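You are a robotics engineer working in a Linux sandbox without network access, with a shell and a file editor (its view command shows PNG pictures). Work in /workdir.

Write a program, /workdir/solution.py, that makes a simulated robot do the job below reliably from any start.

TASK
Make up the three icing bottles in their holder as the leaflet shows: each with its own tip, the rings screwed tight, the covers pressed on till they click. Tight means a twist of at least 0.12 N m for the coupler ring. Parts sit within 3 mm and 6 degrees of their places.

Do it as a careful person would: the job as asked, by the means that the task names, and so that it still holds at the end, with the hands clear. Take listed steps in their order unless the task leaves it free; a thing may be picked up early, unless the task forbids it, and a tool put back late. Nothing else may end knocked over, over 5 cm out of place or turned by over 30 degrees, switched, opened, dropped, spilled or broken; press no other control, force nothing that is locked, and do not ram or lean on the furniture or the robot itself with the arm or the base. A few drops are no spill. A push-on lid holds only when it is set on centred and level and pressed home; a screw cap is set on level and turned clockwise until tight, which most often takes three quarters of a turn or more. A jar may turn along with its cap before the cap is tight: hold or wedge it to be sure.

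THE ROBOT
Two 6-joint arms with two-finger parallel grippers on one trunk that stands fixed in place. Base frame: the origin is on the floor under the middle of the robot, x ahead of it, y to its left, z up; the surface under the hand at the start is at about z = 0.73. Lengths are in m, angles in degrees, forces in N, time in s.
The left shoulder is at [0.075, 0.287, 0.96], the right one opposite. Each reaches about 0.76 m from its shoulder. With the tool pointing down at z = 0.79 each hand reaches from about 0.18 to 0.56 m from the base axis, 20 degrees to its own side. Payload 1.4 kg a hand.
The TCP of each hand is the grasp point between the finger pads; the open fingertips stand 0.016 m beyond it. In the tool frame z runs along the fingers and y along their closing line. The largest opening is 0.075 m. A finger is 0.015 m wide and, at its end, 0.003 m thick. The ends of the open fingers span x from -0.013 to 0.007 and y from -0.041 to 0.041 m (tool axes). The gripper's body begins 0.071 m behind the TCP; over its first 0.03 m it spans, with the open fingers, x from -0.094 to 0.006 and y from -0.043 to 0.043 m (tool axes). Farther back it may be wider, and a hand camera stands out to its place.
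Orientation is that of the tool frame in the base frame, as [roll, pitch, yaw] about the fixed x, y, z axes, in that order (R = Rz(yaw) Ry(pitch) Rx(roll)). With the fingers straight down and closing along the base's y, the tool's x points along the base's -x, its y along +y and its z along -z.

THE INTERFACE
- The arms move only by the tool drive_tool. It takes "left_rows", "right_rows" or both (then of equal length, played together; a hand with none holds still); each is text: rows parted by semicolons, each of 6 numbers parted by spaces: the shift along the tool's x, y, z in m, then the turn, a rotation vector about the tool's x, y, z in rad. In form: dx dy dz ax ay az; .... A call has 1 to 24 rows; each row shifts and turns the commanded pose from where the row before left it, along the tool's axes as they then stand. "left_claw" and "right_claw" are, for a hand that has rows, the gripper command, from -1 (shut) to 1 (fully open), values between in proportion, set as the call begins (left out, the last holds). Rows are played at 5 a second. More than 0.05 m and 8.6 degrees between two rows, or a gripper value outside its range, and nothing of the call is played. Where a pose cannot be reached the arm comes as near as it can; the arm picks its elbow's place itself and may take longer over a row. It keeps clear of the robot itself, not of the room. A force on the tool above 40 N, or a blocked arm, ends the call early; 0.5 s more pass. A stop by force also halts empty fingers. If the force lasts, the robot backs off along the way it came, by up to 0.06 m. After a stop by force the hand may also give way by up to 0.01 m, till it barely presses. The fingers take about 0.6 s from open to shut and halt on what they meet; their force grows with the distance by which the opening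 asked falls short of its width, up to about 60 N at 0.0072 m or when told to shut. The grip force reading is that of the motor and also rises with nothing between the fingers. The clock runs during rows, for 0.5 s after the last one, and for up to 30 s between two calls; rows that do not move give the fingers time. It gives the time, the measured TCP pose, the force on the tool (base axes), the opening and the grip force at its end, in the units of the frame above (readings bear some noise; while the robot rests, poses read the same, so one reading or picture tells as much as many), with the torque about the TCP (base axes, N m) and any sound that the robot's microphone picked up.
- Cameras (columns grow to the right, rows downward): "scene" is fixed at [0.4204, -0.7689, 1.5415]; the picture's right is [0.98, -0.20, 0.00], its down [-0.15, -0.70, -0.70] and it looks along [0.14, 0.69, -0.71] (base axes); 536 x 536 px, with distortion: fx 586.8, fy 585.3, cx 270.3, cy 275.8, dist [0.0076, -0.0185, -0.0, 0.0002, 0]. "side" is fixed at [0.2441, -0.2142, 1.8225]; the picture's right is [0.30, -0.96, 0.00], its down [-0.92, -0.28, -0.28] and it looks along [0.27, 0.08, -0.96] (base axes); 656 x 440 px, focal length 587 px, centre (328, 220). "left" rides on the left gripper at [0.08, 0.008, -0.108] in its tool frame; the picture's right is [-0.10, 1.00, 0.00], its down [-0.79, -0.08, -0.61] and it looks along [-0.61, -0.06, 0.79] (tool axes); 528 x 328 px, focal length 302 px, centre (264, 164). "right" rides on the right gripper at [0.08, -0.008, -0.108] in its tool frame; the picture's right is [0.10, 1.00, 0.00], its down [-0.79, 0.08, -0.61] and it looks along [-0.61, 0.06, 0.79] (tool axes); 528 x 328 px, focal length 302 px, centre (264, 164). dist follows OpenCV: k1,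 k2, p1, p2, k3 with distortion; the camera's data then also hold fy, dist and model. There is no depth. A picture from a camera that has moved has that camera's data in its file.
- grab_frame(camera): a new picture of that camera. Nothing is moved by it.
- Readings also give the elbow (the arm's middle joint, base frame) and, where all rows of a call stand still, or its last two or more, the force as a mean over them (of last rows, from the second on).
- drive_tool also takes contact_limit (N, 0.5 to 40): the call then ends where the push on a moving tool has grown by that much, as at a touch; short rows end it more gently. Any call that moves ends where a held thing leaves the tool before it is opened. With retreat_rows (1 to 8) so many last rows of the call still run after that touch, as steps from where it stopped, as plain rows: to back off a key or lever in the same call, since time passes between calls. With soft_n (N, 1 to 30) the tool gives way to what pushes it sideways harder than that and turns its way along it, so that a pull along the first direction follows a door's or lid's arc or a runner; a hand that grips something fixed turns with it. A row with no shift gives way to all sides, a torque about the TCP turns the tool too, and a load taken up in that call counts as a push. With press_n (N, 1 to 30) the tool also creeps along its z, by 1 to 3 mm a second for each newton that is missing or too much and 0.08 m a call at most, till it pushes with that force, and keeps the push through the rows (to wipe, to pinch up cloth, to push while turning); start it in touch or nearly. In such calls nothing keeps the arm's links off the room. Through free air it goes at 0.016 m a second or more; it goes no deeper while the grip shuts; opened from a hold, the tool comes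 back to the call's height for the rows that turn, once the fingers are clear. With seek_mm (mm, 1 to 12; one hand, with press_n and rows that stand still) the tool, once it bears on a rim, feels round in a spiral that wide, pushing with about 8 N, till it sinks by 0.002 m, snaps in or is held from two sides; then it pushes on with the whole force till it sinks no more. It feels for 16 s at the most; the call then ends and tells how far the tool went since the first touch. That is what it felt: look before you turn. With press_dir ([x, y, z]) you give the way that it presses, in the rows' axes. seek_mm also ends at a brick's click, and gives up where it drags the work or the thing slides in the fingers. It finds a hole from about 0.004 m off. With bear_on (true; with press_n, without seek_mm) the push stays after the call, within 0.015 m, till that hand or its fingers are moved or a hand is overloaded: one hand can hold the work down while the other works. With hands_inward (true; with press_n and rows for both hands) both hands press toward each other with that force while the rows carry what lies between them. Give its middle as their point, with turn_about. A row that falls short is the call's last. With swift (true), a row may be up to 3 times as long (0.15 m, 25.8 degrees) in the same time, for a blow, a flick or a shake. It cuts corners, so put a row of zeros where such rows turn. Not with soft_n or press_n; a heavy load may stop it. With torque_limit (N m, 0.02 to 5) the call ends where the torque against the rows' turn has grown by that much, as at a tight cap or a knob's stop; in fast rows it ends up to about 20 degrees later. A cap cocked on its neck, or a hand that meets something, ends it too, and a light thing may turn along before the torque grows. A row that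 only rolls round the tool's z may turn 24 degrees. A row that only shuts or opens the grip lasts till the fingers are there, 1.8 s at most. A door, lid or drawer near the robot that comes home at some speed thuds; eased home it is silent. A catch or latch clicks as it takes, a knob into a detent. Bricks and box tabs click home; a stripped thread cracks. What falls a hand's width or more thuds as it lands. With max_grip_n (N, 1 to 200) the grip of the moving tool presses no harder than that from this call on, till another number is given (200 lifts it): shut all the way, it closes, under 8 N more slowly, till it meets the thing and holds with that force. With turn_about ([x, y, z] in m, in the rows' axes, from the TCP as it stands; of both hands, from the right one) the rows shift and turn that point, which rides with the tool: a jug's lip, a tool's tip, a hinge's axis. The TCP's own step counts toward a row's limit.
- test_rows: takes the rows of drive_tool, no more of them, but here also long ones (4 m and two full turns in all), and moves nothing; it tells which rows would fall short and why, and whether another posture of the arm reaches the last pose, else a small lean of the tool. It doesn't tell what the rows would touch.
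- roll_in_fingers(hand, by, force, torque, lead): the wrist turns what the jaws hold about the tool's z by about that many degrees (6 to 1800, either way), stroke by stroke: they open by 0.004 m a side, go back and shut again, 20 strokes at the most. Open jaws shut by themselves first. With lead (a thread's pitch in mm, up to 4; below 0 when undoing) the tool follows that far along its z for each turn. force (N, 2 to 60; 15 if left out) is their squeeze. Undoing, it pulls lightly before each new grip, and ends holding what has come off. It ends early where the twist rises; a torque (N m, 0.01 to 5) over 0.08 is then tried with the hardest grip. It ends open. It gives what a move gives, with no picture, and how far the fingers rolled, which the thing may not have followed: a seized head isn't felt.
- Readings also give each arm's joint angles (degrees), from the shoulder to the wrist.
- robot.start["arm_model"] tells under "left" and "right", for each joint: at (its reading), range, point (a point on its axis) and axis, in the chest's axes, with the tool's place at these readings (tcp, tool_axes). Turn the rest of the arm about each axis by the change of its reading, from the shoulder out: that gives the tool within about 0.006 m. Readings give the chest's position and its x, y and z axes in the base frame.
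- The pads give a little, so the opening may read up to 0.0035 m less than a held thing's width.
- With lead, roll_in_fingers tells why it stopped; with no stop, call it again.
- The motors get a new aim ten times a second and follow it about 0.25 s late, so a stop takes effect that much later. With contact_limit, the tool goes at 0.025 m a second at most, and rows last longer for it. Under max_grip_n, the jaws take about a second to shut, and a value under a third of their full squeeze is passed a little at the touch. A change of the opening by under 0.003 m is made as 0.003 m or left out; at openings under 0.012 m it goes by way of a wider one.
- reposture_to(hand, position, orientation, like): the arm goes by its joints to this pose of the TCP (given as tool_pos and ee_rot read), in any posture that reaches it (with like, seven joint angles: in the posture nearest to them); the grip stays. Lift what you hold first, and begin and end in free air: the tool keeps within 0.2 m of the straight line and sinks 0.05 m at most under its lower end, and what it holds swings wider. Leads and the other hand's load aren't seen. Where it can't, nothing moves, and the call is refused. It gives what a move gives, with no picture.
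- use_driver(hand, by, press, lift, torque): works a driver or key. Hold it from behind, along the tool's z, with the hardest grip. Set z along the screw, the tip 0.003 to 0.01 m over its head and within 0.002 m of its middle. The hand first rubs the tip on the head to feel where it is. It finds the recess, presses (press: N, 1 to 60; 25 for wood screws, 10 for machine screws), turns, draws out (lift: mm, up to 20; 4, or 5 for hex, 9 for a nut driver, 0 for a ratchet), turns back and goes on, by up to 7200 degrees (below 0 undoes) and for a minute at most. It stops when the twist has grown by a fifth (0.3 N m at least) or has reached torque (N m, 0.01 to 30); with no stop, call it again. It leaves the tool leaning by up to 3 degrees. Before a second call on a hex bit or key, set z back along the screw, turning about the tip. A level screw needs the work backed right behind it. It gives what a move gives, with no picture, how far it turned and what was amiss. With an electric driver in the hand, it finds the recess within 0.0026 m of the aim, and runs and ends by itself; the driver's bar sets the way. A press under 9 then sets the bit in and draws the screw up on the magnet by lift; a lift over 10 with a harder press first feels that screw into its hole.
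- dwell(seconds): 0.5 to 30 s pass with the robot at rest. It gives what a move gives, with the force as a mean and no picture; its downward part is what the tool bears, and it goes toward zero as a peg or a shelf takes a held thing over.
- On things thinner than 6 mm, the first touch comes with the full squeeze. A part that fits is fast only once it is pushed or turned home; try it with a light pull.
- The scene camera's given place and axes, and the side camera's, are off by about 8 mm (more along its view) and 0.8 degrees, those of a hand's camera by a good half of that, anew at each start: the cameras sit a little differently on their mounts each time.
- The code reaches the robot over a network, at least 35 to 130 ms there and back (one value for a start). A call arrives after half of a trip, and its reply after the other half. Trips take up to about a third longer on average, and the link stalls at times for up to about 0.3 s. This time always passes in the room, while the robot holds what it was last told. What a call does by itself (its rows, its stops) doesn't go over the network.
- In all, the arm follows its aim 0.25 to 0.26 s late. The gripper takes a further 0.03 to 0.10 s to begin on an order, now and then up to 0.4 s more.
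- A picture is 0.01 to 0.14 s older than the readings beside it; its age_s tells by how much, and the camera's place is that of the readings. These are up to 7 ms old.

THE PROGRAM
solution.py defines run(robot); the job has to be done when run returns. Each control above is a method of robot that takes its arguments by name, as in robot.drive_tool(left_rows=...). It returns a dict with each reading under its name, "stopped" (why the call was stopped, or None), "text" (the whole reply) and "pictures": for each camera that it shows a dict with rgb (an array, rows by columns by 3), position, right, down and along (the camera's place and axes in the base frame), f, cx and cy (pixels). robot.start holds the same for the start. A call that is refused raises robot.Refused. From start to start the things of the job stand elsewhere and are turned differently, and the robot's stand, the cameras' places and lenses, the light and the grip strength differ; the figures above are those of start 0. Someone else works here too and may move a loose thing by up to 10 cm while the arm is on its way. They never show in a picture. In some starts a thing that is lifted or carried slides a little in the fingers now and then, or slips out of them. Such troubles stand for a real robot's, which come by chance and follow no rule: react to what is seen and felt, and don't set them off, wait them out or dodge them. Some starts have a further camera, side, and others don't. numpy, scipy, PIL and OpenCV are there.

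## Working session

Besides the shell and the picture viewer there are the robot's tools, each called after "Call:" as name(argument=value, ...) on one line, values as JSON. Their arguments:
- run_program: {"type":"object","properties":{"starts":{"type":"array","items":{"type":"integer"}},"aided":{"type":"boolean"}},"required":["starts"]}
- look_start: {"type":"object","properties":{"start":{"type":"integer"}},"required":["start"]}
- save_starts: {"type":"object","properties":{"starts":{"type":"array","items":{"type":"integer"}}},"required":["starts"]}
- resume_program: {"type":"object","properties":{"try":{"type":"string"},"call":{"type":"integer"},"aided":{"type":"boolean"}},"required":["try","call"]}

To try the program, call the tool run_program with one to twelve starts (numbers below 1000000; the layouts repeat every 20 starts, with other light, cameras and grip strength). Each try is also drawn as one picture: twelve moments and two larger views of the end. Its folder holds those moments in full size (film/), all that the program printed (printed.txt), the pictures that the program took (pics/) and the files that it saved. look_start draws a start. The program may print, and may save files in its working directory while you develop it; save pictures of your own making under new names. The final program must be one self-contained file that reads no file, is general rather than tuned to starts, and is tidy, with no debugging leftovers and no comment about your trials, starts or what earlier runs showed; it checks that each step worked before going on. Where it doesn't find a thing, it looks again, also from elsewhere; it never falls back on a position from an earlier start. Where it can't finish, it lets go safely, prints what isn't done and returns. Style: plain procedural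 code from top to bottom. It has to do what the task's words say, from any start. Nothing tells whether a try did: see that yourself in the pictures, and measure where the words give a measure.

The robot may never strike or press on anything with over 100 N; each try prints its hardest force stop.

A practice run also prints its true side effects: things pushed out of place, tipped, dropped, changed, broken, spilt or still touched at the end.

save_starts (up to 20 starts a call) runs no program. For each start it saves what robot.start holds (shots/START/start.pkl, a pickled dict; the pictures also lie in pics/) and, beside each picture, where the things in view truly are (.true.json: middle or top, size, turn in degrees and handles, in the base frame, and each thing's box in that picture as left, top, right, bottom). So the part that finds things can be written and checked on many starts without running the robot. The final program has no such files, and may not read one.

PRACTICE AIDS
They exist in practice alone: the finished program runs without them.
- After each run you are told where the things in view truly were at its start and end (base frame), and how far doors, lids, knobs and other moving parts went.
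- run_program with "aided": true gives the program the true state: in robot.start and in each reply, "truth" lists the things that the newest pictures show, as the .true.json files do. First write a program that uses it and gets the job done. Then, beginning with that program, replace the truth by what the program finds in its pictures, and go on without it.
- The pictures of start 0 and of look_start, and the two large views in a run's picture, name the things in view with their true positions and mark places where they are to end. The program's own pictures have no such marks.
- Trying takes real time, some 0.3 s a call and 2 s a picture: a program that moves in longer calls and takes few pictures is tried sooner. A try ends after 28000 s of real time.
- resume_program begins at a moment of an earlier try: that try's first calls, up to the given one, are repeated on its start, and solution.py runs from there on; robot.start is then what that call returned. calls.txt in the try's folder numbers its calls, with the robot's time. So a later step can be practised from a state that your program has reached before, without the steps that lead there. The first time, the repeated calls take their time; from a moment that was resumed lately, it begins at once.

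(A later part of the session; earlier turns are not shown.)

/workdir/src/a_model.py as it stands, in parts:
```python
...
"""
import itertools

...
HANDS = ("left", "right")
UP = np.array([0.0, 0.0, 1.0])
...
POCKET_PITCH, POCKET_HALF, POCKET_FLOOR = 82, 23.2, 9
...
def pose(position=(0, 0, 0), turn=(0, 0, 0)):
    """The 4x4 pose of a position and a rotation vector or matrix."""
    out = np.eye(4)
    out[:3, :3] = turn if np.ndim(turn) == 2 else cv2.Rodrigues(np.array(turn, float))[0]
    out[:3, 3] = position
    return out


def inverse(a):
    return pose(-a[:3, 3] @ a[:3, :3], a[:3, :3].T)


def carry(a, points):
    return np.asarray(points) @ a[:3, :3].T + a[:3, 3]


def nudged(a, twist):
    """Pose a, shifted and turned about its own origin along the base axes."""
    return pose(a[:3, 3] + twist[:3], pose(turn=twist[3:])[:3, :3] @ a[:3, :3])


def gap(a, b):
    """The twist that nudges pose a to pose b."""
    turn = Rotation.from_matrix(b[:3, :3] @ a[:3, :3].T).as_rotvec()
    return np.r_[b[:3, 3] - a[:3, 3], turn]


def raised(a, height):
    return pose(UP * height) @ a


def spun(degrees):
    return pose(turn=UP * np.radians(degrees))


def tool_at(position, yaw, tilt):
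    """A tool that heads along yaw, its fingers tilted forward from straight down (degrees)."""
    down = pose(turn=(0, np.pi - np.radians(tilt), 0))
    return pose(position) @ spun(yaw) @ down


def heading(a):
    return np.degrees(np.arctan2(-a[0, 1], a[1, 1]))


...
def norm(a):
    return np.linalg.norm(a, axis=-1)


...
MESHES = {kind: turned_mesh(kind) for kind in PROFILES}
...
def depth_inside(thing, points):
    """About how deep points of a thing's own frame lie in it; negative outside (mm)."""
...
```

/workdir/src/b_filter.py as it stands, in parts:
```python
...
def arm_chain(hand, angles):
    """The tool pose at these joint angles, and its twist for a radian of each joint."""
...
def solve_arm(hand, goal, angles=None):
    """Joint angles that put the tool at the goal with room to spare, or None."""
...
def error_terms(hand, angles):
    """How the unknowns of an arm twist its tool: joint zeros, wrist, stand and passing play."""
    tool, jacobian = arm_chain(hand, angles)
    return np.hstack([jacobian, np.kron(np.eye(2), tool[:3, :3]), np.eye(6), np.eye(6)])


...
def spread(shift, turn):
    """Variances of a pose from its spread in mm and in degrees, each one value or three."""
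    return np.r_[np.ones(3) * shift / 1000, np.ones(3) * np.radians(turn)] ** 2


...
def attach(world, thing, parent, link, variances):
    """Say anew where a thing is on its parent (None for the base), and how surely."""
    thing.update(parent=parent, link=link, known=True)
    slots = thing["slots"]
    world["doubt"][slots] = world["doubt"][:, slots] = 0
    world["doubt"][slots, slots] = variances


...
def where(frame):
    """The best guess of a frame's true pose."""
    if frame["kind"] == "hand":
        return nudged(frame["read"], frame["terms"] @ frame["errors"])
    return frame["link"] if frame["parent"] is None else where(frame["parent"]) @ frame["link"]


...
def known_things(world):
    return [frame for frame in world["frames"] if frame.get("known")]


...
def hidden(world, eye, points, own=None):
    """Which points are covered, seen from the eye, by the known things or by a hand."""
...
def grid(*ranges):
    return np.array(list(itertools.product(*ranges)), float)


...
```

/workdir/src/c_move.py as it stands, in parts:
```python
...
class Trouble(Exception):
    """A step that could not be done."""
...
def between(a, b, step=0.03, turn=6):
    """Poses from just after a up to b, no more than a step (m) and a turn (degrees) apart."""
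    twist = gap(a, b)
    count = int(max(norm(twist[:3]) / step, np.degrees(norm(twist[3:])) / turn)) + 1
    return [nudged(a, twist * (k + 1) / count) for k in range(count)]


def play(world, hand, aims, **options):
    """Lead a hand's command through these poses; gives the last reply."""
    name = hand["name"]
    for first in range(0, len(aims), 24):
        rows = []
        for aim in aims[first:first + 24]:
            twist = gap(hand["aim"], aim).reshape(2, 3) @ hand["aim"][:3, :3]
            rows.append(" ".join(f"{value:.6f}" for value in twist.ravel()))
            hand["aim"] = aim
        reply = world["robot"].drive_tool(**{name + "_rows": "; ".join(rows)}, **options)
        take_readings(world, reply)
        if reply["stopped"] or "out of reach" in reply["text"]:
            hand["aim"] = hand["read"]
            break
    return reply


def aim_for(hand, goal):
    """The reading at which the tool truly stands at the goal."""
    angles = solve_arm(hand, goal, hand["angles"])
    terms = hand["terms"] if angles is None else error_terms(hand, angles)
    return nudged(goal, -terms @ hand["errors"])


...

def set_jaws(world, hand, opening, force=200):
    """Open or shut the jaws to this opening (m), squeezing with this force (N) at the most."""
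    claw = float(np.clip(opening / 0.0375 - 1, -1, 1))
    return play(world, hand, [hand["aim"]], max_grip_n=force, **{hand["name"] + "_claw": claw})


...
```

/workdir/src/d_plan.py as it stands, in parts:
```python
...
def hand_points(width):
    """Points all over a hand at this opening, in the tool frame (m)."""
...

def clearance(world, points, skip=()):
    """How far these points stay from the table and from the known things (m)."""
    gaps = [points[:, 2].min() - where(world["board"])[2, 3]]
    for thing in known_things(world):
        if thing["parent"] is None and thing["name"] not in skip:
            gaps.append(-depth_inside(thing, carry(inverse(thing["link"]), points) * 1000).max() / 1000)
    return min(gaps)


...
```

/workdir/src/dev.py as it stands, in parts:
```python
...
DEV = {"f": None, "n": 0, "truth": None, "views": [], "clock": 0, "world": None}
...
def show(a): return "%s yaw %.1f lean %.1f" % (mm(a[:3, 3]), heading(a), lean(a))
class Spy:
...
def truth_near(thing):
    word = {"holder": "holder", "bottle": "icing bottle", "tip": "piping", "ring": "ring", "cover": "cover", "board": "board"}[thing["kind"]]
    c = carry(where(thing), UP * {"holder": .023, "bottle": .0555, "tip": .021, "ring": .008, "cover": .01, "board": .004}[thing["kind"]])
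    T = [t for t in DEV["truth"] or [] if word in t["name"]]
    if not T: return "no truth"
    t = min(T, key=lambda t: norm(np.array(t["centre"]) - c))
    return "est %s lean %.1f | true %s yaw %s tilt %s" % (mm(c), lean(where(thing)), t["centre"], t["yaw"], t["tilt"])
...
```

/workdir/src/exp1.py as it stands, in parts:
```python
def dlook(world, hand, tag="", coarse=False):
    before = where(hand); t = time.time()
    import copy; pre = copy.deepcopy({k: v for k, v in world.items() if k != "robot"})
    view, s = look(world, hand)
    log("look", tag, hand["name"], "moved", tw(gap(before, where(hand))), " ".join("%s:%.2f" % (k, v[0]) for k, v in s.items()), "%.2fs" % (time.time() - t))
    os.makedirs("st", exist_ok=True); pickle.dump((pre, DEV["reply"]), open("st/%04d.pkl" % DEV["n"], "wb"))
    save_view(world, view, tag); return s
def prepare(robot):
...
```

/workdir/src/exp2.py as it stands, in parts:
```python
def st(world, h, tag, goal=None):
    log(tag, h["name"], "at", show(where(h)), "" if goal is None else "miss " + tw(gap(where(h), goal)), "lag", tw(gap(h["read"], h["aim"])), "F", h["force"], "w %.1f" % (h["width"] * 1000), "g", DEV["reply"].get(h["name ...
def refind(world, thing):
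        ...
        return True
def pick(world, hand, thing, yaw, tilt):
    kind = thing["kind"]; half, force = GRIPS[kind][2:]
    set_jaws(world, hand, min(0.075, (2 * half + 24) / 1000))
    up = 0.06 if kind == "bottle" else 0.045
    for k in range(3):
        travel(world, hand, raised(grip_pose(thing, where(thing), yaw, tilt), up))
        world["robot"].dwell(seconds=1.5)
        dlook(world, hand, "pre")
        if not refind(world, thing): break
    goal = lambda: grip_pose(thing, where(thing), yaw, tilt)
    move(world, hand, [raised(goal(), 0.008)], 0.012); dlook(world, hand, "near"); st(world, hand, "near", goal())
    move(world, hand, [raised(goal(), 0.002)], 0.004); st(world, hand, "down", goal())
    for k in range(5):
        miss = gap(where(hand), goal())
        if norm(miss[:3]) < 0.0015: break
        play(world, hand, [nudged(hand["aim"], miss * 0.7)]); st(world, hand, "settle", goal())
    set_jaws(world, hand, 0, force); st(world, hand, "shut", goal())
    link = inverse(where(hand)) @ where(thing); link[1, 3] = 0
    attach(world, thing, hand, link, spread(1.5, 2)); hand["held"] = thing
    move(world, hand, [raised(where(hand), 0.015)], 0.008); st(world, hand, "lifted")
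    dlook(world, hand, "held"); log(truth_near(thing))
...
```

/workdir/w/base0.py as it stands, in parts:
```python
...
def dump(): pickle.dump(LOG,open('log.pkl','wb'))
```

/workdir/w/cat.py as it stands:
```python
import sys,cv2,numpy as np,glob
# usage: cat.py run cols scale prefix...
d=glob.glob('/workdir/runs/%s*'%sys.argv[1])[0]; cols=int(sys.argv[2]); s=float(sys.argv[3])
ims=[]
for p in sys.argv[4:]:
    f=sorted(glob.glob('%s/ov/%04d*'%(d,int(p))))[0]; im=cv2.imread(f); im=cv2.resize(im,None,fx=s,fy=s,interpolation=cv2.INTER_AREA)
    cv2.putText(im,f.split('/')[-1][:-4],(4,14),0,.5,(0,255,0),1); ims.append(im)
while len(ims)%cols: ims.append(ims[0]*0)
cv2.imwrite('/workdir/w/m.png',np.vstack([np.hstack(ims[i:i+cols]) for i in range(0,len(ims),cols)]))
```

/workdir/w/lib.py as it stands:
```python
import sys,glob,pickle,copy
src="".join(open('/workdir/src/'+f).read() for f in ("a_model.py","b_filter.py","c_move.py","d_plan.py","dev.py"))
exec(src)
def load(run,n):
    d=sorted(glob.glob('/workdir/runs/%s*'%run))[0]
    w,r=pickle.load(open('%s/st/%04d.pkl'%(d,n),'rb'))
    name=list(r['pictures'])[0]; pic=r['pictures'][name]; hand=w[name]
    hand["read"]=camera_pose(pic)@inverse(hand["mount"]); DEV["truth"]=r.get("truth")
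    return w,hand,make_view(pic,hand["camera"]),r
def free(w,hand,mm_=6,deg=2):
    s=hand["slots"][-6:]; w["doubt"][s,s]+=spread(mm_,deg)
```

```bash
cd /workdir; python3 - <<'EOF'
s=open('src/c_move.py').read()
a=s.index('def aim_for('); b=s.index('def set_jaws(')
s=s[:a]+'''STIFFNESS = np.array([80, 80, 80, 10, 10, 10])  # N m for a radian of each joint
BOTTLE_WEIGHT = 2


def aim_for(hand, goal, push=0):
    """The command at which the soft arm truly holds the tool at the goal, pushing down (N)."""
    angles = solve_arm(hand, goal, hand["angles"])
    angles = hand["angles"] if angles is None else angles
    tool, jacobian = arm_chain(hand, angles)
    weight = BOTTLE_WEIGHT if hand["held"] and hand["held"]["kind"] == "bottle" else 0
    bent = arm_chain(hand, angles + np.degrees(jacobian[2] * (weight - push) / STIFFNESS))[0]
    return nudged(nudged(goal, -error_terms(hand, angles) @ hand["errors"]), gap(tool, bent))


def move(world, hand, goals, step=0.03, turn=6, push=0, **options):
    """Go in straight lines through these true poses, and come to rest."""
    aims = [hand["aim"]]
    for goal in goals:
        aim = aim_for(hand, goal, push)
        if norm(gap(aims[-1], aim)) > 1e-4:
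            aims += between(aims[-1], aim, step, turn)
    return play(world, hand, aims[1:] + aims[-1:] * 3, **options)


def settle(world, hand, goal, level=0.0007, height=0.0015):
    """Make up for the joints' friction till the tool truly stands at the goal."""
    for _ in range(12):
        miss = gap(where(hand), goal)
        if norm(miss[:2]) < level and abs(miss[2]) < height and np.degrees(norm(miss[3:])) < 0.7:
            return True
        play(world, hand, between(hand["aim"], nudged(hand["aim"], 0.7 * miss), 0.005))
    return False


def bearing(hand):
    """How far the command lies below where the tool would float (m)."""
    return aim_for(hand, where(hand))[2, 3] - hand["aim"][2, 3]


def lower(world, hand, goal, limit=0.016):
    """Go straight down in short steps till at the goal or held up; gives the height left."""
    for _ in range(60):
        miss = gap(where(hand), goal)
        if miss[2] > -0.0005 or bearing(hand) > limit:
            break
        nudge = 0.6 * miss
        nudge[2] = -0.003
        play(world, hand, between(hand["aim"], nudged(hand["aim"], nudge), 0.002))
    return where(hand)[2, 3] - goal[2, 3]


'''+s[b:]
open('src/c_move.py','w').write(s)

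s=open('src/d_plan.py').read()
s=s[:s.index('def clearance(')]+'''def other_hand(world, hand):
    return world["left" if hand["name"] == "right" else "right"]


def clearance(world, hand, points, skip=()):
    """How far these points of a hand stay from the table, the things and the other hand (m)."""
    other = other_hand(world, hand)
    gaps = [points[:, 2].min() - where(world["board"])[2, 3],
            -depth_inside(other, carry(inverse(where(other)), points) * 1000).max() / 1000 - 0.04]
    for thing in known_things(world):
        if thing["parent"] is None and thing["name"] not in skip:
            local = carry(inverse(thing["link"]), points) * 1000
            gaps.append(-depth_inside(thing, local).max() / 1000)
    return min(gaps)


def route(world, hand, goal, skip=()):
    """Poses that lead a hand and its load to the goal, as low as is safe, or None."""
    start, points = where(hand), hand_points(hand["width"])
    if hand["held"]:
        load = MESHES[hand["held"]["kind"]][:, ::4].reshape(-1, 3) / 1000
        points = np.r_[points, carry(hand["held"]["link"], load)]
    ends = [clearance(world, hand, carry(at, points), skip) for at in (start, goal)]
    low = min(start[2, 3], goal[2, 3])
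    for lift in np.arange(0, 0.26, 0.015):
        way = [raised(at, max(0, low + lift - at[2, 3])) for at in (start, goal)] + [goal]
        angles = hand["angles"]
        for at in itertools.chain(*(between(a, b, 0.012) for a, b in zip([start] + way, way))):
            need = min([0.012] + [end - 0.001 + 0.3 * norm(gap(at, stop)[:2])
                                  for end, stop in zip(ends, (start, goal))])
            if clearance(world, hand, carry(at, points), skip) < need:
                break
            angles = solve_arm(hand, at, angles)
            if angles is None:
                break
        else:
            return way
    return None


def travel(world, hand, goal, skip=(), **options):
    way = route(world, hand, goal, skip)
    if way is None:
        raise Trouble("no free way for the " + hand["name"] + " hand")
    return move(world, hand, way, **options)


def side(hand):
    return 1 if hand["name"] == "left" else -1


def park(world, hand):
    goal = tool_at((0.33, 0.33 * side(hand), 0.95), -15 * side(hand), 20)
    if norm(gap(where(hand), goal)) > 0.05:
        travel(world, hand, goal)


def watch(world, hand, point):
    """Bring a free hand's camera to where it sees a point from another side than its fellow."""
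    theirs = point - where(other_hand(world, hand)["camera"])[:3, 3]
    around = point + grid((-0.02, 0, 0.02), (-0.02, 0, 0.02), (-0.015, 0.015))
    choices = []
    for yaw, tilt, distance in grid(range(-100, 101, 15), (20, 35, 50), (0.16, 0.2, 0.25)):
        at = tool_at(point, yaw, tilt) @ pose((0.02, 0, -distance))
        if (at[1, 3] - point[1]) * side(hand) < 0.02:
            continue
        if clearance(world, hand, carry(at, hand_points(hand["width"]))) > 0.015:
            eye = at @ hand["camera"]["link"]
            ours = point - eye[:3, 3]
            across = abs(np.cross(ours, theirs)[2]) / norm(ours) / norm(theirs[:2])
            near = around + 0.04 * -ours / norm(ours)
            choices.append((across * np.mean(~hidden(world, eye, near)) / (0.1 + distance), at))
    for _, at in sorted(choices, key=lambda choice: -choice[0]):
        way = solve_arm(hand, at) is not None and route(world, hand, at)
        if way:
            move(world, hand, way)
            return True
    return False


# ---------------------------------------------------------------- taking and putting

# For each kind: the tool z that lies on its axis, that point's height on it and its half width
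# (mm), the squeeze (N), and how far above its seat it first meets what it is set in or on (mm).
HANDLING = {"bottle": (0, 66, 22, 15, 36), "tip": (14, 9, 13, 6, 12),
            "ring": (14, 7.5, 19, 12, 52), "cover": (14, 8, 10, 10, 16)}


def grip_pose(thing, at, yaw, tilt):
    depth, height = np.array(HANDLING[thing["kind"]][:2]) / 1000
    return tool_at(carry(at, UP * height), yaw, tilt) @ pose((0.001, 0, -depth))


def open_width(thing):
    return (2 * HANDLING[thing["kind"]][2] + 22) / 1000


def best_grip(world, hand, thing, at, tilt, yaws, above):
    """The yaw that lets the hand reach a thing at this pose with the most room, and that room."""
    points, choices = hand_points(open_width(thing)), []
    natural = np.degrees(np.arctan2(at[1, 3] - 0.287 * side(hand), at[0, 3]))
    for yaw in yaws:
        grip = grip_pose(thing, at, yaw, tilt)
        high = carry(grip, points)
        high = high[high[:, 2] > grip[2, 3] - 0.005]
        room = min(0.015, clearance(world, hand, high, [thing["name"]]),
                   clearance(world, hand, carry(grip, points), [thing["name"], "board"]) + 0.004)
        choices.append((room - 4e-5 * abs(yaw - natural), room, yaw, grip))
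    for _, room, yaw, grip in sorted(choices, key=lambda choice: -choice[0]):
        if room > 0.004 and all(solve_arm(hand, raised(grip, h)) is not None for h in (above, -0.01)):
            return yaw, room
    return None, 0
'''
open('src/d_plan.py','w').write(s)

s=open('src/exp2.py').read()
s=s[:s.index('def pick(')]+'''def checkpoint(world, tag):
    pickle.dump(({k: v for k, v in world.items() if k != "robot"}, DEV["n"]), open("cp_%s.pkl" % tag, "wb")); log("CHECKPOINT", tag, DEV["n"])
def resume(robot, path):
    world, DEV["n"] = pickle.load(open(path, "rb")); world["robot"] = Spy(robot); return world, world["left"], world["right"]
def take(world, hand, thing, yaw, tilt):
    kind = thing["kind"]; half, force = HANDLING[kind][2:4]
    goal = lambda: grip_pose(thing, where(thing), yaw, tilt)
    set_jaws(world, hand, open_width(thing))
    for k in range(3):
        travel(world, hand, raised(goal(), 0.05))
        world["robot"].dwell(seconds=1)
        dlook(world, hand, "pre")
        if not refind(world, thing): break
    move(world, hand, [raised(goal(), 0.008)], 0.012); dlook(world, hand, "near")
    move(world, hand, [raised(goal(), 0.002)], 0.004)
    ok = settle(world, hand, goal(), 0.0012, 0.0012); st(world, hand, "settled %s" % ok, goal())
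    set_jaws(world, hand, 0, force); st(world, hand, "shut", goal())
    link = inverse(where(hand)) @ where(thing); link[1, 3] = 0
    attach(world, thing, hand, link, spread(1, 2)); hand["held"] = thing
    move(world, hand, [where(hand), raised(where(hand), 0.015)], 0.008); st(world, hand, "lifted")
    dlook(world, hand, "held"); log(truth_near(thing))
def release(world, hand):
    thing = hand["held"]; at = where(thing); hand["held"] = None
    move(world, hand, [where(hand)], 0.005); at = where(thing)
    set_jaws(world, hand, open_width(thing) - 0.008)
    attach(world, thing, None, at, spread(1.5, 2))
def pocket(world, i):
    return where(world["holder"]) @ pose((0, (1 - i) * POCKET_PITCH / 1000, POCKET_FLOOR / 1000))
def put(world, hand, seat, yaw):
    thing = hand["held"]; other = other_hand(world, hand); mouth = HANDLING[thing["kind"]][4] / 1000
    def goal(h):
        at = raised(seat(), h) @ inverse(thing["link"])
        return at if thing["kind"] == "bottle" else raised(seat(), h) @ spun(yaw - heading(at)) @ inverse(thing["link"])
    travel(world, hand, goal(mouth + 0.014)); dlook(world, hand, "hover")
    log("watch", watch(world, other, raised(seat(), mouth)[:3, 3]), show(where(other))); dlook(world, other, "watch"); log(truth_near(thing))
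    for attempt in range(3):
        move(world, hand, [goal(mouth + 0.006)], 0.004)
        settle(world, hand, goal(mouth + 0.004), 0.002, 0.003); dlook(world, hand, "mouth"); dlook(world, other, "mouth"); log(truth_near(thing))
        ok = settle(world, hand, goal(mouth + 0.003)); st(world, hand, "settled %s" % ok, goal(mouth + 0.003))
        left = lower(world, hand, goal(-0.008)) - 0.008; st(world, hand, "lowered %.1f bearing %.1f" % (left * 1000, bearing(hand) * 1000), goal(0))
        dlook(world, hand, "in"); dlook(world, other, "in"); log(truth_near(thing))
        if left < mouth * 0.6: return left
    raise Trouble("stuck")
def plan(world, thing, seat, hands):
    for tilt in range(20, 51, 5):
        for hand in hands:
            mouth = HANDLING[thing["kind"]][4] / 1000
            square = thing["kind"] == "bottle"
            a = best_grip(world, hand, thing, where(thing), tilt, [heading(where(thing))] if square else range(-90, 91, 10), 0.05)
            b = best_grip(world, hand, thing, seat, tilt, [heading(seat)] if square else range(-90, 91, 10), mouth + 0.02)
            if a[0] is not None and b[0] is not None: log("plan", thing["name"], hand["name"], tilt, a, b); return hand, tilt, a[0], b[0]
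    raise Trouble("no plan " + thing["name"])
def on(thing, height):
    return lambda: pose(carry(where(thing), UP * height))
def fetch(world, thing, seat):
    for h in HANDS: park(world, world[h])
    hand, tilt, a, b = plan(world, thing, seat(), [world["left"], world["right"]])
    take(world, hand, thing, a, tilt); put(world, hand, seat, b); return hand
def leave(world, hand):
    thing = hand["held"]; release(world, hand); dlook(world, hand, "rel"); dlook(world, other_hand(world, hand), "rel"); log(truth_near(thing))
    move(world, hand, [where(hand) @ pose((0, 0, -0.045))], 0.012)
'''
open('src/exp2.py','w').write(s)
s=open('src/exp1.py').read()
s=s.replace('''" ".join("%s:%.2f" % (k, v[0]) for k, v in s.items())''','''" ".join("%s:%d" % ("".join(x[0] for x in k.split()) if " " in k else k[:2], v[0] * 100) for k, v in s.items())''')
open('src/exp1.py','w').write(s)
EOF
cat > src/run3.py <<'EOF'
def run(robot):
    world, L, R = prepare(robot)
    for name, i in (("yellow", 2), ("green", 1), ("pink", 0)):
        leave(world, fetch(world, world[name + " bottle"], lambda: pocket(world, i)))
    checkpoint(world, "bottles")
    for name, tip in (("yellow", "black"), ("green", "silver"), ("pink", "gold")):
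        leave(world, fetch(world, world[tip + " tip"], on(world[name + " bottle"], 0.0988)))
    checkpoint(world, "tips")
EOF
sed -i '1,/^import itertools/s/^import itertools/import itertools\nimport os; os.environ["OMP_NUM_THREADS"] = os.environ["OPENBLAS_NUM_THREADS"] = "1"/' /dev/null
./mk.sh a_model.py b_filter.py c_move.py d_plan.py dev.py exp1.py exp2.py run3.py
cat > w/dry.py <<'EOF'
exec(open('/workdir/w/lib.py').read()); exec(open('/workdir/src/exp2.py').read())
log=print
w,h,v,r=load('008',28); L,R=w["left"],w["right"]
for x in (L,R): x["read"]=tool_at((0.33, 0.33 * side(x), 0.95), -15 * side(x), 20)
t0=time.time()
for name, i in (("yellow", 2), ("green", 1), ("pink", 0)):
    b=w[name+" bottle"]; plan(w,b,pocket(w,i),[L,R]); b["link"]=pocket(w,i)
for name, tip in (("yellow", "black"), ("green", "silver"), ("pink", "gold")):
    t=w[tip+" tip"]; s=on(w[name+" bottle"],.0988)(); plan(w,t,s,[L,R]); t["link"]=s
for kind,hh in (("ring",.087),("cover",.126)):
  for name, k in (("pink", 1), ("green", 2), ("yellow", 3)):
    t=w["%s %d"%(kind,k)]; s=on(w[name+" bottle"],hh)(); plan(w,t,s,[L,R]); t["link"]=s
print(time.time()-t0)
EOF
OMP_NUM_THREADS=1 python3 w/dry.py
```

```text
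plan yellow bottle left 35 (np.float64(13.996280932699376), 0.015) (np.float64(0.021440291115090406), 0.015)
plan green bottle left 20 (np.float64(-8.999371138225541), 0.015) (np.float64(0.021440291115090406), np.float64(0.014248799635540219))
plan pink bottle left 20 (np.float64(5.993128330022573), 0.015) (np.float64(0.021440291115090406), np.float64(0.014248799635540222))
plan black tip right 20 (10, 0.015) (20, 0.015)
plan silver tip left 30 (-40, 0.015) (-30, 0.015)
plan gold tip right 40 (10, np.float64(0.011293062855699382)) (30, 0.015)
plan ring 1 left 40 (-50, np.float64(0.01356770573917376)) (-20, 0.015)
plan ring 2 right 30 (10, np.float64(0.01438928976811293)) (50, 0.015)
plan ring 3 right 25 (10, np.float64(0.014850180113511132)) (20, 0.015)
plan cover 1 right 45 (0, np.float64(0.013724125297382646)) (40, 0.015)
plan cover 2 right 30 (0, np.float64(0.014858362150978573)) (30, 0.015)
plan cover 3 right 25 (0, 0.015) (20, 0.015)
6.841052293777466sed: couldn't edit /dev/null: not a regular file
```

Call:
run_program(starts=[0], aided=true)

```text
start 0: the program crashed; ended at 163 s after 125 calls; force stops 0; side effects: bottle holder is still touched; picture: runs/009_start0/film.png
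truly, at the start (base frame, m): marble bottle holder middle [0.532, 0.035, 0.761], turned -90.0 degrees; pink icing bottle middle [0.582, 0.335, 0.793], turned -84.0 degrees; gold piping tip middle [0.597, -0.15, 0.759], turned -90.0 degrees; green icing bottle middle [0.542, 0.235, 0.793], turned -99.0 degrees; silver piping tip middle [0.447, -0.15, 0.759], turned -90.0 degrees; yellow icing bottle middle [0.472, 0.335, 0.793], turned -76.0 degrees; black piping tip middle [0.522, -0.15, 0.759], turned -90.0 degrees; coupler ring middle [0.447, -0.22, 0.746], turned 180.0 degrees; tip cover middle [0.447, -0.285, 0.748], turned 180.0 degrees; coupler ring middle [0.522, -0.22, 0.746], turned 180.0 degrees; tip cover middle [0.522, -0.285, 0.748], turned 180.0 degrees; coupler ring middle [0.597, -0.22, 0.746], turned 180.0 degrees; tip cover middle [0.597, -0.285, 0.748], turned 180.0 degrees; bottle board middle [0.522, 0.035, 0.734], turned -90.0 degrees
truly, at the end (base frame, m): marble bottle holder middle [0.526, 0.037, 0.761], turned -88.0 degrees; pink icing bottle middle [0.582, 0.335, 0.793], turned -84.0 degrees; gold piping tip middle [0.597, -0.15, 0.759], turned -90.0 degrees; green icing bottle middle [0.537, 0.236, 0.793], turned -98.0 degrees; silver piping tip middle [0.447, -0.15, 0.759], turned -90.0 degrees; yellow icing bottle middle [0.527, -0.046, 0.802], turned -89.0 degrees; black piping tip middle [0.522, -0.15, 0.759], turned -90.0 degrees; coupler ring middle [0.447, -0.22, 0.746], turned 180.0 degrees; tip cover middle [0.447, -0.285, 0.748], turned 180.0 degrees; coupler ring middle [0.522, -0.22, 0.746], turned 180.0 degrees; tip cover middle [0.522, -0.285, 0.748], turned 180.0 degrees; coupler ring middle [0.597, -0.22, 0.746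], turned 180.0 degrees; tip cover middle [0.597, -0.285, 0.748], turned 180.0 degrees; bottle board middle [0.522, 0.035, 0.734], turned -90.0 degrees; icing bottle leaflet middle [0.801, -0.315, 0.863], turned -85.0 degrees
Traceback (most recent call last):
  File "solution.py", line 976, in run
    leave(world, fetch(world, world[name + " bottle"], lambda: pocket(world, i)))
                 ~~~~~^^^^^^^^^^^^^^^^^^^^^^^^^^^^^^^^^^^^^^^^^^^^^^^^^^^^^^^^^^
  File "solution.py", line 967, in fetch
    for h in HANDS: park(world, world[h])
                    ~~~~^^^^^^^^^^^^^^^^^
  File "solution.py", line 759, in park
    travel(world, hand, goal)
    ~~~~~~^^^^^^^^^^^^^^^^^^^
  File "solution.py", line 748, in travel
    raise Trouble("no free way for the " + hand["name"] + " hand")
<run_path>.Trouble: no free way for the left hand
```

```bash
cd /workdir; cat > w/lg.sh <<'EOF'
#!/bin/bash
# usage: lg.sh run [grep-regex] [from] [to]
f=$(ls -d /workdir/runs/$1* | head -1)/log.txt
awk -v a=${3:-0} -v b=${4:-99999} '{n=substr($1,2)+0; if (n>=a && n<=b) print}' $f | grep -E "${2:-.}" | sed 's/  */ /g; s/\[ /[/g; s/ [0-9]*s\]/]/; s/np.float64//g; s/\([0-9]\.[0-9][0-9][0-9][0-9]\)[0-9]*/\1/g; s/ left/ L/; s/ right/ R/' | cut -c1-${W:-200}
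EOF
chmod +x w/lg.sh; w/lg.sh 009 'est|lowered|settled|plan|REPLY|watch True|watch False|refind|shut' | cut -c1-170
```

```text
[26] plan yellow bottle L 35 ((13.9748), 0.015) ((0.0219), 0.015)
[34] settled True L at [471.1 335.1 803.9] yaw 14.0 lean 145.1 miss [0.2 -0.3 -0.4] [-0.1 -0.1 -0. ] lag [-0.9 -0.4 -3. ] [0.2 0.1 0.2] F [-1.4 0.1 1.5] w 65.5 g 0.0
[35] shut L at [470.2 336.4 803. ] yaw 14.5 lean 145.1 miss [1.1 -1.6 0.4] [-0.1 -0.1 -0.5] lag [0. -1.7 -2.2] [0.2 0.1 -0.3] F [0. -0.8 -0.6] w 42.9 g 16.2
[37] est [472.5 335.7 806.1] lean 0.1 | true [0.472, 0.335, 0.806] yaw -76.0 tilt 0
[40] watch True [503.2 -212. 897.3] yaw 79.6 lean 130.3
[41] est [530.6 -46.8 854.7] lean 0.6 | true [0.53, -0.047, 0.854] yaw -90.0 tilt 1
[46] est [532.2 -46.9 843.5] lean 0.3 | true [0.532, -0.047, 0.843] yaw -90.0 tilt 0
[47] settled True L at [529.4 -46.1 852.2] yaw -0.3 lean 145.2 miss [-0.2 -0.4 -1. ] [-0. -0.2 0.4] lag [5.7 -4.8 5.6] [-0.4 -1.7 0.1] F [0.2 0.5 -1. ] w 42.9 g 15.3
[64] lowered 0.4 bearing 17.7 L at [530.9 -46.4 812.7] yaw -0.0 lean 144.6 miss [-1.6 -0.1 -0.4] [0.1 0.4 0.1] lag [5.5 -4.1 -5.4] [-0.4 -1.2 0.2] F [3. -2.6 3.6] w 42.9 
[66] est [532.8 -48.1 802.7] lean 0.3 | true [0.532, -0.048, 0.803] yaw -90.0 tilt 0
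[70] est [531.1 -47.5 802.4] lean 0.5 | true [0.531, -0.048, 0.802] yaw -90.0 tilt 0
[73] plan green bottle L 20 ((-8.8969), 0.015) ((0.0854), 0.015)
[83] settled True L at [541.1 234.9 803.7] yaw -8.7 lean 160.0 miss [0.1 0.5 -0.1] [0. 0. -0.2] lag [2.3 -3. -1.4] [0.3 -0.3 -0.2] F [-1.2 -0.3 -0.6] w 65.8 g 0.0
[84] shut L at [540.9 234. 803.5] yaw -8.7 lean 160.0 miss [0.3 1.4 0.1] [-0.4 0.1 -0.2] lag [2.5 -2.2 -1.2] [-0.1 -0.2 -0.2] F [-0.7 1.2 0. ] w 42.9 g 15.3
[86] est [540.3 234.6 805.2] lean 0.0 | true [0.54, 0.234, 0.805] yaw -99.0 tilt 0
[87] REPLY drive_tool stopped in row 6 (left hand): the held thing L the tool; the commanded pose is now the measured one ['stopped in row 6 (left hand): the held thing l
[89] watch True [393.5 -59.6 897.5] yaw 35.6 lean 130.3
[90] est [539.3 138.6 858.3] lean 1.3 | true [0.537, 0.236, 0.793] yaw -98.0 tilt 0
[96] est [532.4 35.8 843.1] lean 0.2 | true [0.531, -0.048, 0.802] yaw -90.0 tilt 0
[100] settled True L at [531.3 35.1 853. ] yaw 0.3 lean 159.9 miss [-0.4 0.3 -0.7] [0. 0.2 -0.1] lag [-0. -1.9 3. ] [-0.4 -0.1 -0.1] F [-1.1 -0.7 -0.4] w 0.0 g 0.1
[118] lowered -13.2 bearing 6.6 L at [529.3 36.4 800.1] yaw 0.2 lean 160.3 miss [1.6 -1. 13.2] [-0.5 -0.2 -0. ] lag [0.9 -0.6 2.2] [-0.3 -0.2 0.3] F [1.2 -0.3 0.4] w 0.0 
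[120] est [531. 36.3 788.7] lean 0.5 | true [0.531, -0.048, 0.802] yaw -90.0 tilt 0
[124] est [530.7 35.6 788.5] lean 1.4 | true [0.531, -0.048, 0.802] yaw -90.0 tilt 0
```

```bash
cd /workdir; python3 - <<'EOF'
s=open('src/c_move.py').read()
s=s.replace('''        if reply["stopped"] or "out of reach" in reply["text"]:
            hand["aim"] = hand["read"]
            break
''','''        short = reply["stopped"] or "out of reach" in reply["text"]
        if short:
            hand["aim"] = hand["read"]
        if hand["held"] and ("left the tool" in reply["text"] or hand["width"] < hand["grip"] - 0.006):
            raise Trouble("the " + hand["held"]["name"] + " slipped out")
        if short:
            break
''')
open('src/c_move.py','w').write(s)
s=open('src/exp2.py').read()
s=s.replace('''hand["held"] = thing
''','''hand["held"] = thing; hand["grip"] = hand["width"]
''')
s=s[:s.index('def fetch(')]+'''def fetch(world, thing, seat):
    for attempt in range(3):
        for h in HANDS: park(world, world[h])
        hand, tilt, a, b = plan(world, thing, seat(), [world["left"], world["right"]])
        home = thing["link"]
        try:
            take(world, hand, thing, a, tilt); put(world, hand, seat, b); return hand
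        except Trouble as e:
            log("TROUBLE", e, show(where(hand)))
            if "slipped" not in str(e): raise
            hand["held"] = None; attach(world, thing, None, home, spread(3, 1))
            set_jaws(world, hand, 0.075); move(world, hand, [raised(where(hand), 0.04)]); world["robot"].grab_frame(camera="scene")
            log([t for t in DEV["truth"] if thing["kind"] in t["name"]]); refind(world, thing)
def leave(world, hand):
    thing = hand["held"]; release(world, hand); dlook(world, hand, "rel"); dlook(world, other_hand(world, hand), "rel"); log(truth_near(thing))
    move(world, hand, [where(hand) @ pose((0, 0, -0.045))], 0.012)
'''
open('src/exp2.py','w').write(s)
EOF
./mk.sh a_model.py b_filter.py c_move.py d_plan.py dev.py exp1.py exp2.py run3.py
```

```text
(no output)
```

Call:
run_program(starts=[0], aided=true)

```text
start 0: the program crashed; ended at 112 s after 98 calls; force stops 0; side effects: icing yellow is still touched; picture: runs/010_start0/film.png
truly, at the start (base frame, m): marble bottle holder middle [0.532, 0.035, 0.761], turned -90.0 degrees; pink icing bottle middle [0.582, 0.335, 0.793], turned -84.0 degrees; gold piping tip middle [0.597, -0.15, 0.759], turned -90.0 degrees; green icing bottle middle [0.542, 0.235, 0.793], turned -99.0 degrees; silver piping tip middle [0.447, -0.15, 0.759], turned -90.0 degrees; yellow icing bottle middle [0.472, 0.335, 0.793], turned -76.0 degrees; black piping tip middle [0.522, -0.15, 0.759], turned -90.0 degrees; coupler ring middle [0.447, -0.22, 0.746], turned 180.0 degrees; tip cover middle [0.447, -0.285, 0.748], turned 180.0 degrees; coupler ring middle [0.522, -0.22, 0.746], turned 180.0 degrees; tip cover middle [0.522, -0.285, 0.748], turned 180.0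 degrees; coupler ring middle [0.597, -0.22, 0.746], turned 180.0 degrees; tip cover middle [0.597, -0.285, 0.748], turned 180.0 degrees; bottle board middle [0.522, 0.035, 0.734], turned -90.0 degrees
truly, at the end (base frame, m): marble bottle holder middle [0.532, 0.035, 0.761], turned -90.0 degrees; pink icing bottle middle [0.582, 0.335, 0.793], turned -84.0 degrees; gold piping tip middle [0.597, -0.15, 0.759], turned -90.0 degrees; green icing bottle middle [0.542, 0.235, 0.793], turned -99.0 degrees; silver piping tip middle [0.447, -0.15, 0.759], turned -90.0 degrees; yellow icing bottle middle [0.533, -0.048, 0.837], turned -89.0 degrees; black piping tip middle [0.522, -0.15, 0.759], turned -90.0 degrees; coupler ring middle [0.447, -0.22, 0.746], turned 180.0 degrees; tip cover middle [0.447, -0.285, 0.748], turned 180.0 degrees; coupler ring middle [0.522, -0.22, 0.746], turned 180.0 degrees; tip cover middle [0.522, -0.285, 0.748], turned 180.0 degrees; coupler ring middle [0.597, -0.22, 0.746], turned 180.0 degrees; tip cover middle [0.597, -0.285, 0.748], turned 180.0 degrees; bottle board middle [0.522, 0.035, 0.734], turned -90.0 degrees; icing bottle leaflet middle [0.801, -0.315, 0.863], turned -85.0 degrees
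Traceback (most recent call last):
  File "solution.py", line 989, in run
    leave(world, fetch(world, world[name + " bottle"], lambda: pocket(world, i)))
                 ~~~~~^^^^^^^^^^^^^^^^^^^^^^^^^^^^^^^^^^^^^^^^^^^^^^^^^^^^^^^^^^
  File "solution.py", line 976, in fetch
    take(world, hand, thing, a, tilt); put(world, hand, seat, b); return hand
                                       ~~~^^^^^^^^^^^^^^^^^^^^^^
  File "solution.py", line 958, in put
    raise Trouble("stuck")
<run_path>.Trouble: stuck
```

```bash
cd /workdir; w/lg.sh 010 'est|lowered|plan|REPLY|watch True|watch False|refind|shut|TROU|CHECK' 70 | cut -c1-150
```

```text
[71] est [528.5 -44.9 837.6] lean 1.3 | true [0.528, -0.045, 0.839] yaw -89.0 tilt 9
[76] est [533.3 -48.2 842.8] lean 0.4 | true [0.533, -0.048, 0.844] yaw -89.0 tilt 7
[84] lowered 38.0 bearing 16.4 L at [531.5 -45.9 849. ] yaw 0.8 lean 144.6 miss [-1.4 -0.5 -38. ] [0.2 0.2 -0. ] lag [-3.3 2.8 -4. ] [0.5 0.5 -0.5] F 
[86] est [532.6 -48.2 840.2] lean 0.2 | true [0.532, -0.048, 0.841] yaw -89.0 tilt 8
[92] est [532.7 -46.7 842.2] lean 0.3 | true [0.532, -0.047, 0.843] yaw -89.0 tilt 8
[96] lowered 32.1 bearing 18.2 L at [530.5 -47.8 843.1] yaw 0.6 lean 144.4 miss [-0.4 1.4 -32.1] [0.4 0.4 0.1] lag [-3.3 5. -5.9] [0.7 1.2 -0.2] F [-2
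[98] est [533.7 -48.2 835.7] lean 0.7 | true [0.533, -0.048, 0.837] yaw -89.0 tilt 7
[98] TROUBLE stuck [531.3 -47.7 844.2] yaw 0.7 lean 144.2
```

```bash
cd /workdir; w/lg.sh 010 . 26 98 | cut -c1-190; python3 w/cat.py 010 2 0.7 $(ls runs/010_start0/ov | grep -E 'mouth' | head -2 | cut -c1-4) 97 98
```

```text
[26] plan yellow bottle L 35 ((13.9887), 0.015) ((0.0590), 0.015)
[30] look pre L moved [-3.6 2. 2.4] [-0.1 -0.2 -0.1] ho:74 bo:78 pb:56 gb:67 yb:74 0.67s
[32] look near L moved [-0. 0.4 0.6] [-0. 0.1 0.1] bo:81 pb:62 gb:69 yb:81 0.95s
[35] settled True L at [471.8 334.9 803.5] yaw 13.9 lean 144.8 miss [-0.6 -0.1 -0.1] [0.3 0.2 0.1] lag [-1.6 -0.3 -3.2] [0.4 0.4 0.4] F [0.3 0.3 0.7] w 65.5 g 0.0
[36] shut L at [470.9 335.3 801.9] yaw 14.3 lean 144.9 miss [0.3 -0.5 1.6] [-0.1 0. -0.3] lag [-0.7 -0.7 -1.6] [0. 0.2 0. ] F [-1.3 0.2 1.7] w 43.2 g 9.5
[37] lifted L at [470.7 335.7 814.2] yaw 14.4 lean 145.0 lag [9.1 0.4 10.6] [0.1 -2.1 -0. ] F [-0.4 -0.3 -1.9] w 43.2 g 8.7
[38] look held L moved [-0.4 -0.7 0. ] [-0.1 0. -0.2] bo:84 gb:66 yb:84 0.73s
[38] est [471.7 335.1 806.2] lean 0.4 | true [0.471, 0.335, 0.806] yaw -76.0 tilt 0
[39] REPLY drive_tool None ["left hand out of reach, approached as far as the arm can: row 16 (row 16: the arm can't take that pose from this posture; short by 0.004 m and 0.0 degrees)"]
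[40] look hover L moved [8.9 -5.8 12.9] [-2.9 -2.1 -0.6] ho:90 bo:80 yb:75 gt:68 r3:39 1.85s
[41] watch True [504.2 -212.2 897.9] yaw 79.7 lean 130.1
[42] look watch R moved [2.1 -2.7 -2.8] [-1.1 -0.2 0.2] ho:71 bo:85 gb:17 yb:24 0.76s
[42] est [546.8 -47.4 886.2] lean 4.0 | true [0.528, -0.041, 0.873] yaw -90.0 tilt 1
[56] look mouth L moved [-10. 1.5 -5.4] [1.8 1.1 0.7] ho:81 bo:79 yb:62 gt:74 bt:74 r3:83 1.19s
[57] look mouth R moved [-1. -0.1 -0.3] [-0.1 0.2 0.1] ho:84 bo:85 yb:75 2.97s
[57] est [523. -43.9 839.4] lean 2.3 | true [0.523, -0.044, 0.839] yaw -88.0 tilt 3
[69] settled False L at [527.1 -45.6 847.3] yaw 0.7 lean 145.9 miss [3.3 -1. 2.6] [-0.5 -0.9 0. ] lag [-5.9 5. -4.6] [0.8 1.3 -0.5] F [-4.4 4.3 -1.2] w 42.9 g 15.7
[69] lowered 36.4 bearing 16.5 L at [527.1 -45.6 847.3] yaw 0.7 lean 145.9 miss [3.3 -1. -36.4] [-0.5 -0.9 0. ] lag [-5.9 5. -4.6] [0.8 1.3 -0.5] F [-4.4 4.3 -1.2] w 42.9 g 15.7
[70] look in L moved [-0.4 1. -1.1] [-0.1 0.2 0.2] ho:78 bo:80 yb:35 gt:74 bt:73 r3:82 1.25s
[71] look in R moved [-1.5 -0.3 -0.1] [-0.1 0.1 0.1] ho:82 bo:85 yb:50 1.24s
[71] est [528.5 -44.9 837.6] lean 1.3 | true [0.528, -0.045, 0.839] yaw -89.0 tilt 9
[75] look mouth L moved [0.4 -0.1 -0.1] [-0.2 0. 0.1] ho:77 bo:64 yb:35 gt:72 bt:63 r3:81 0.86s
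[76] look mouth R moved [-1.5 -0.5 -0.1] [-0.1 0.1 0.1] ho:78 bo:85 gb:68 yb:38 1.05s
[76] est [533.3 -48.2 842.8] lean 0.4 | true [0.533, -0.048, 0.844] yaw -89.0 tilt 7
[82] settled True L at [530.3 -46.6 850.5] yaw 0.7 lean 144.9 miss [-0.1 0.1 -0.5] [0.1 -0. -0. ] lag [-2.7 3.6 0.5] [0.4 0.4 -0.5] F [4.7 -3.7 -1.9] w 42.9 g 15.8
[84] lowered 38.0 bearing 16.4 L at [531.5 -45.9 849. ] yaw 0.8 lean 144.6 miss [-1.4 -0.5 -38. ] [0.2 0.2 -0. ] lag [-3.3 2.8 -4. ] [0.5 0.5 -0.5] F [2.4 -1.1 -0.7] w 42.9 g 14.9
[85] look in L moved [-1.1 -1.9 -0.5] [-0.1 0.1 -0.2] ho:76 bo:78 yb:35 gt:74 bt:66 r3:83 0.74s
[86] look in R moved [-1.6 -0.4 -0.1] [-0.1 0.1 0.1] ho:79 bo:85 gb:70 yb:41 1.12s
[86] est [532.6 -48.2 840.2] lean 0.2 | true [0.532, -0.048, 0.841] yaw -89.0 tilt 8
[91] look mouth L moved [-1.3 -0.7 -2. ] [0.2 0.3 -0.1] ho:77 bo:62 yb:34 gt:73 bt:67 r3:84 0.75s
[92] look mouth R moved [-1.7 -0.2 0. ] [-0.2 0.1 0.1] ho:78 bo:85 gb:69 yb:39 0.97s
[92] est [532.7 -46.7 842.2] lean 0.3 | true [0.532, -0.047, 0.843] yaw -89.0 tilt 8
[92] settled True L at [530.5 -46.4 850.7] yaw 1.0 lean 144.8 miss [-0.4 0. -0.7] [-0.3 -0. -0.2] lag [-3.4 2.3 -1.5] [0. 0.9 -0.8] F [5.9 -5. -2.2] w 42.9 g None
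[96] lowered 32.1 bearing 18.2 L at [530.5 -47.8 843.1] yaw 0.6 lean 144.4 miss [-0.4 1.4 -32.1] [0.4 0.4 0.1] lag [-3.3 5. -5.9] [0.7 1.2 -0.2] F [-2.3 1.6 -2.1] w 42.9 g 15.6
[97] look in L moved [0.9 0. 1.1] [-0.1 -0.2 0.1] ho:70 bo:80 yb:37 gt:75 bt:69 r3:82 0.67s
[98] look in R moved [-1.6 -0.2 0. ] [-0.2 0.1 0.1] ho:77 bo:84 gb:66 yb:38 1.32s
[98] est [533.7 -48.2 835.7] lean 0.7 | true [0.533, -0.048, 0.837] yaw -89.0 tilt 7
[98] TROUBLE stuck [531.3 -47.7 844.2] yaw 0.7 lean 144.2
```

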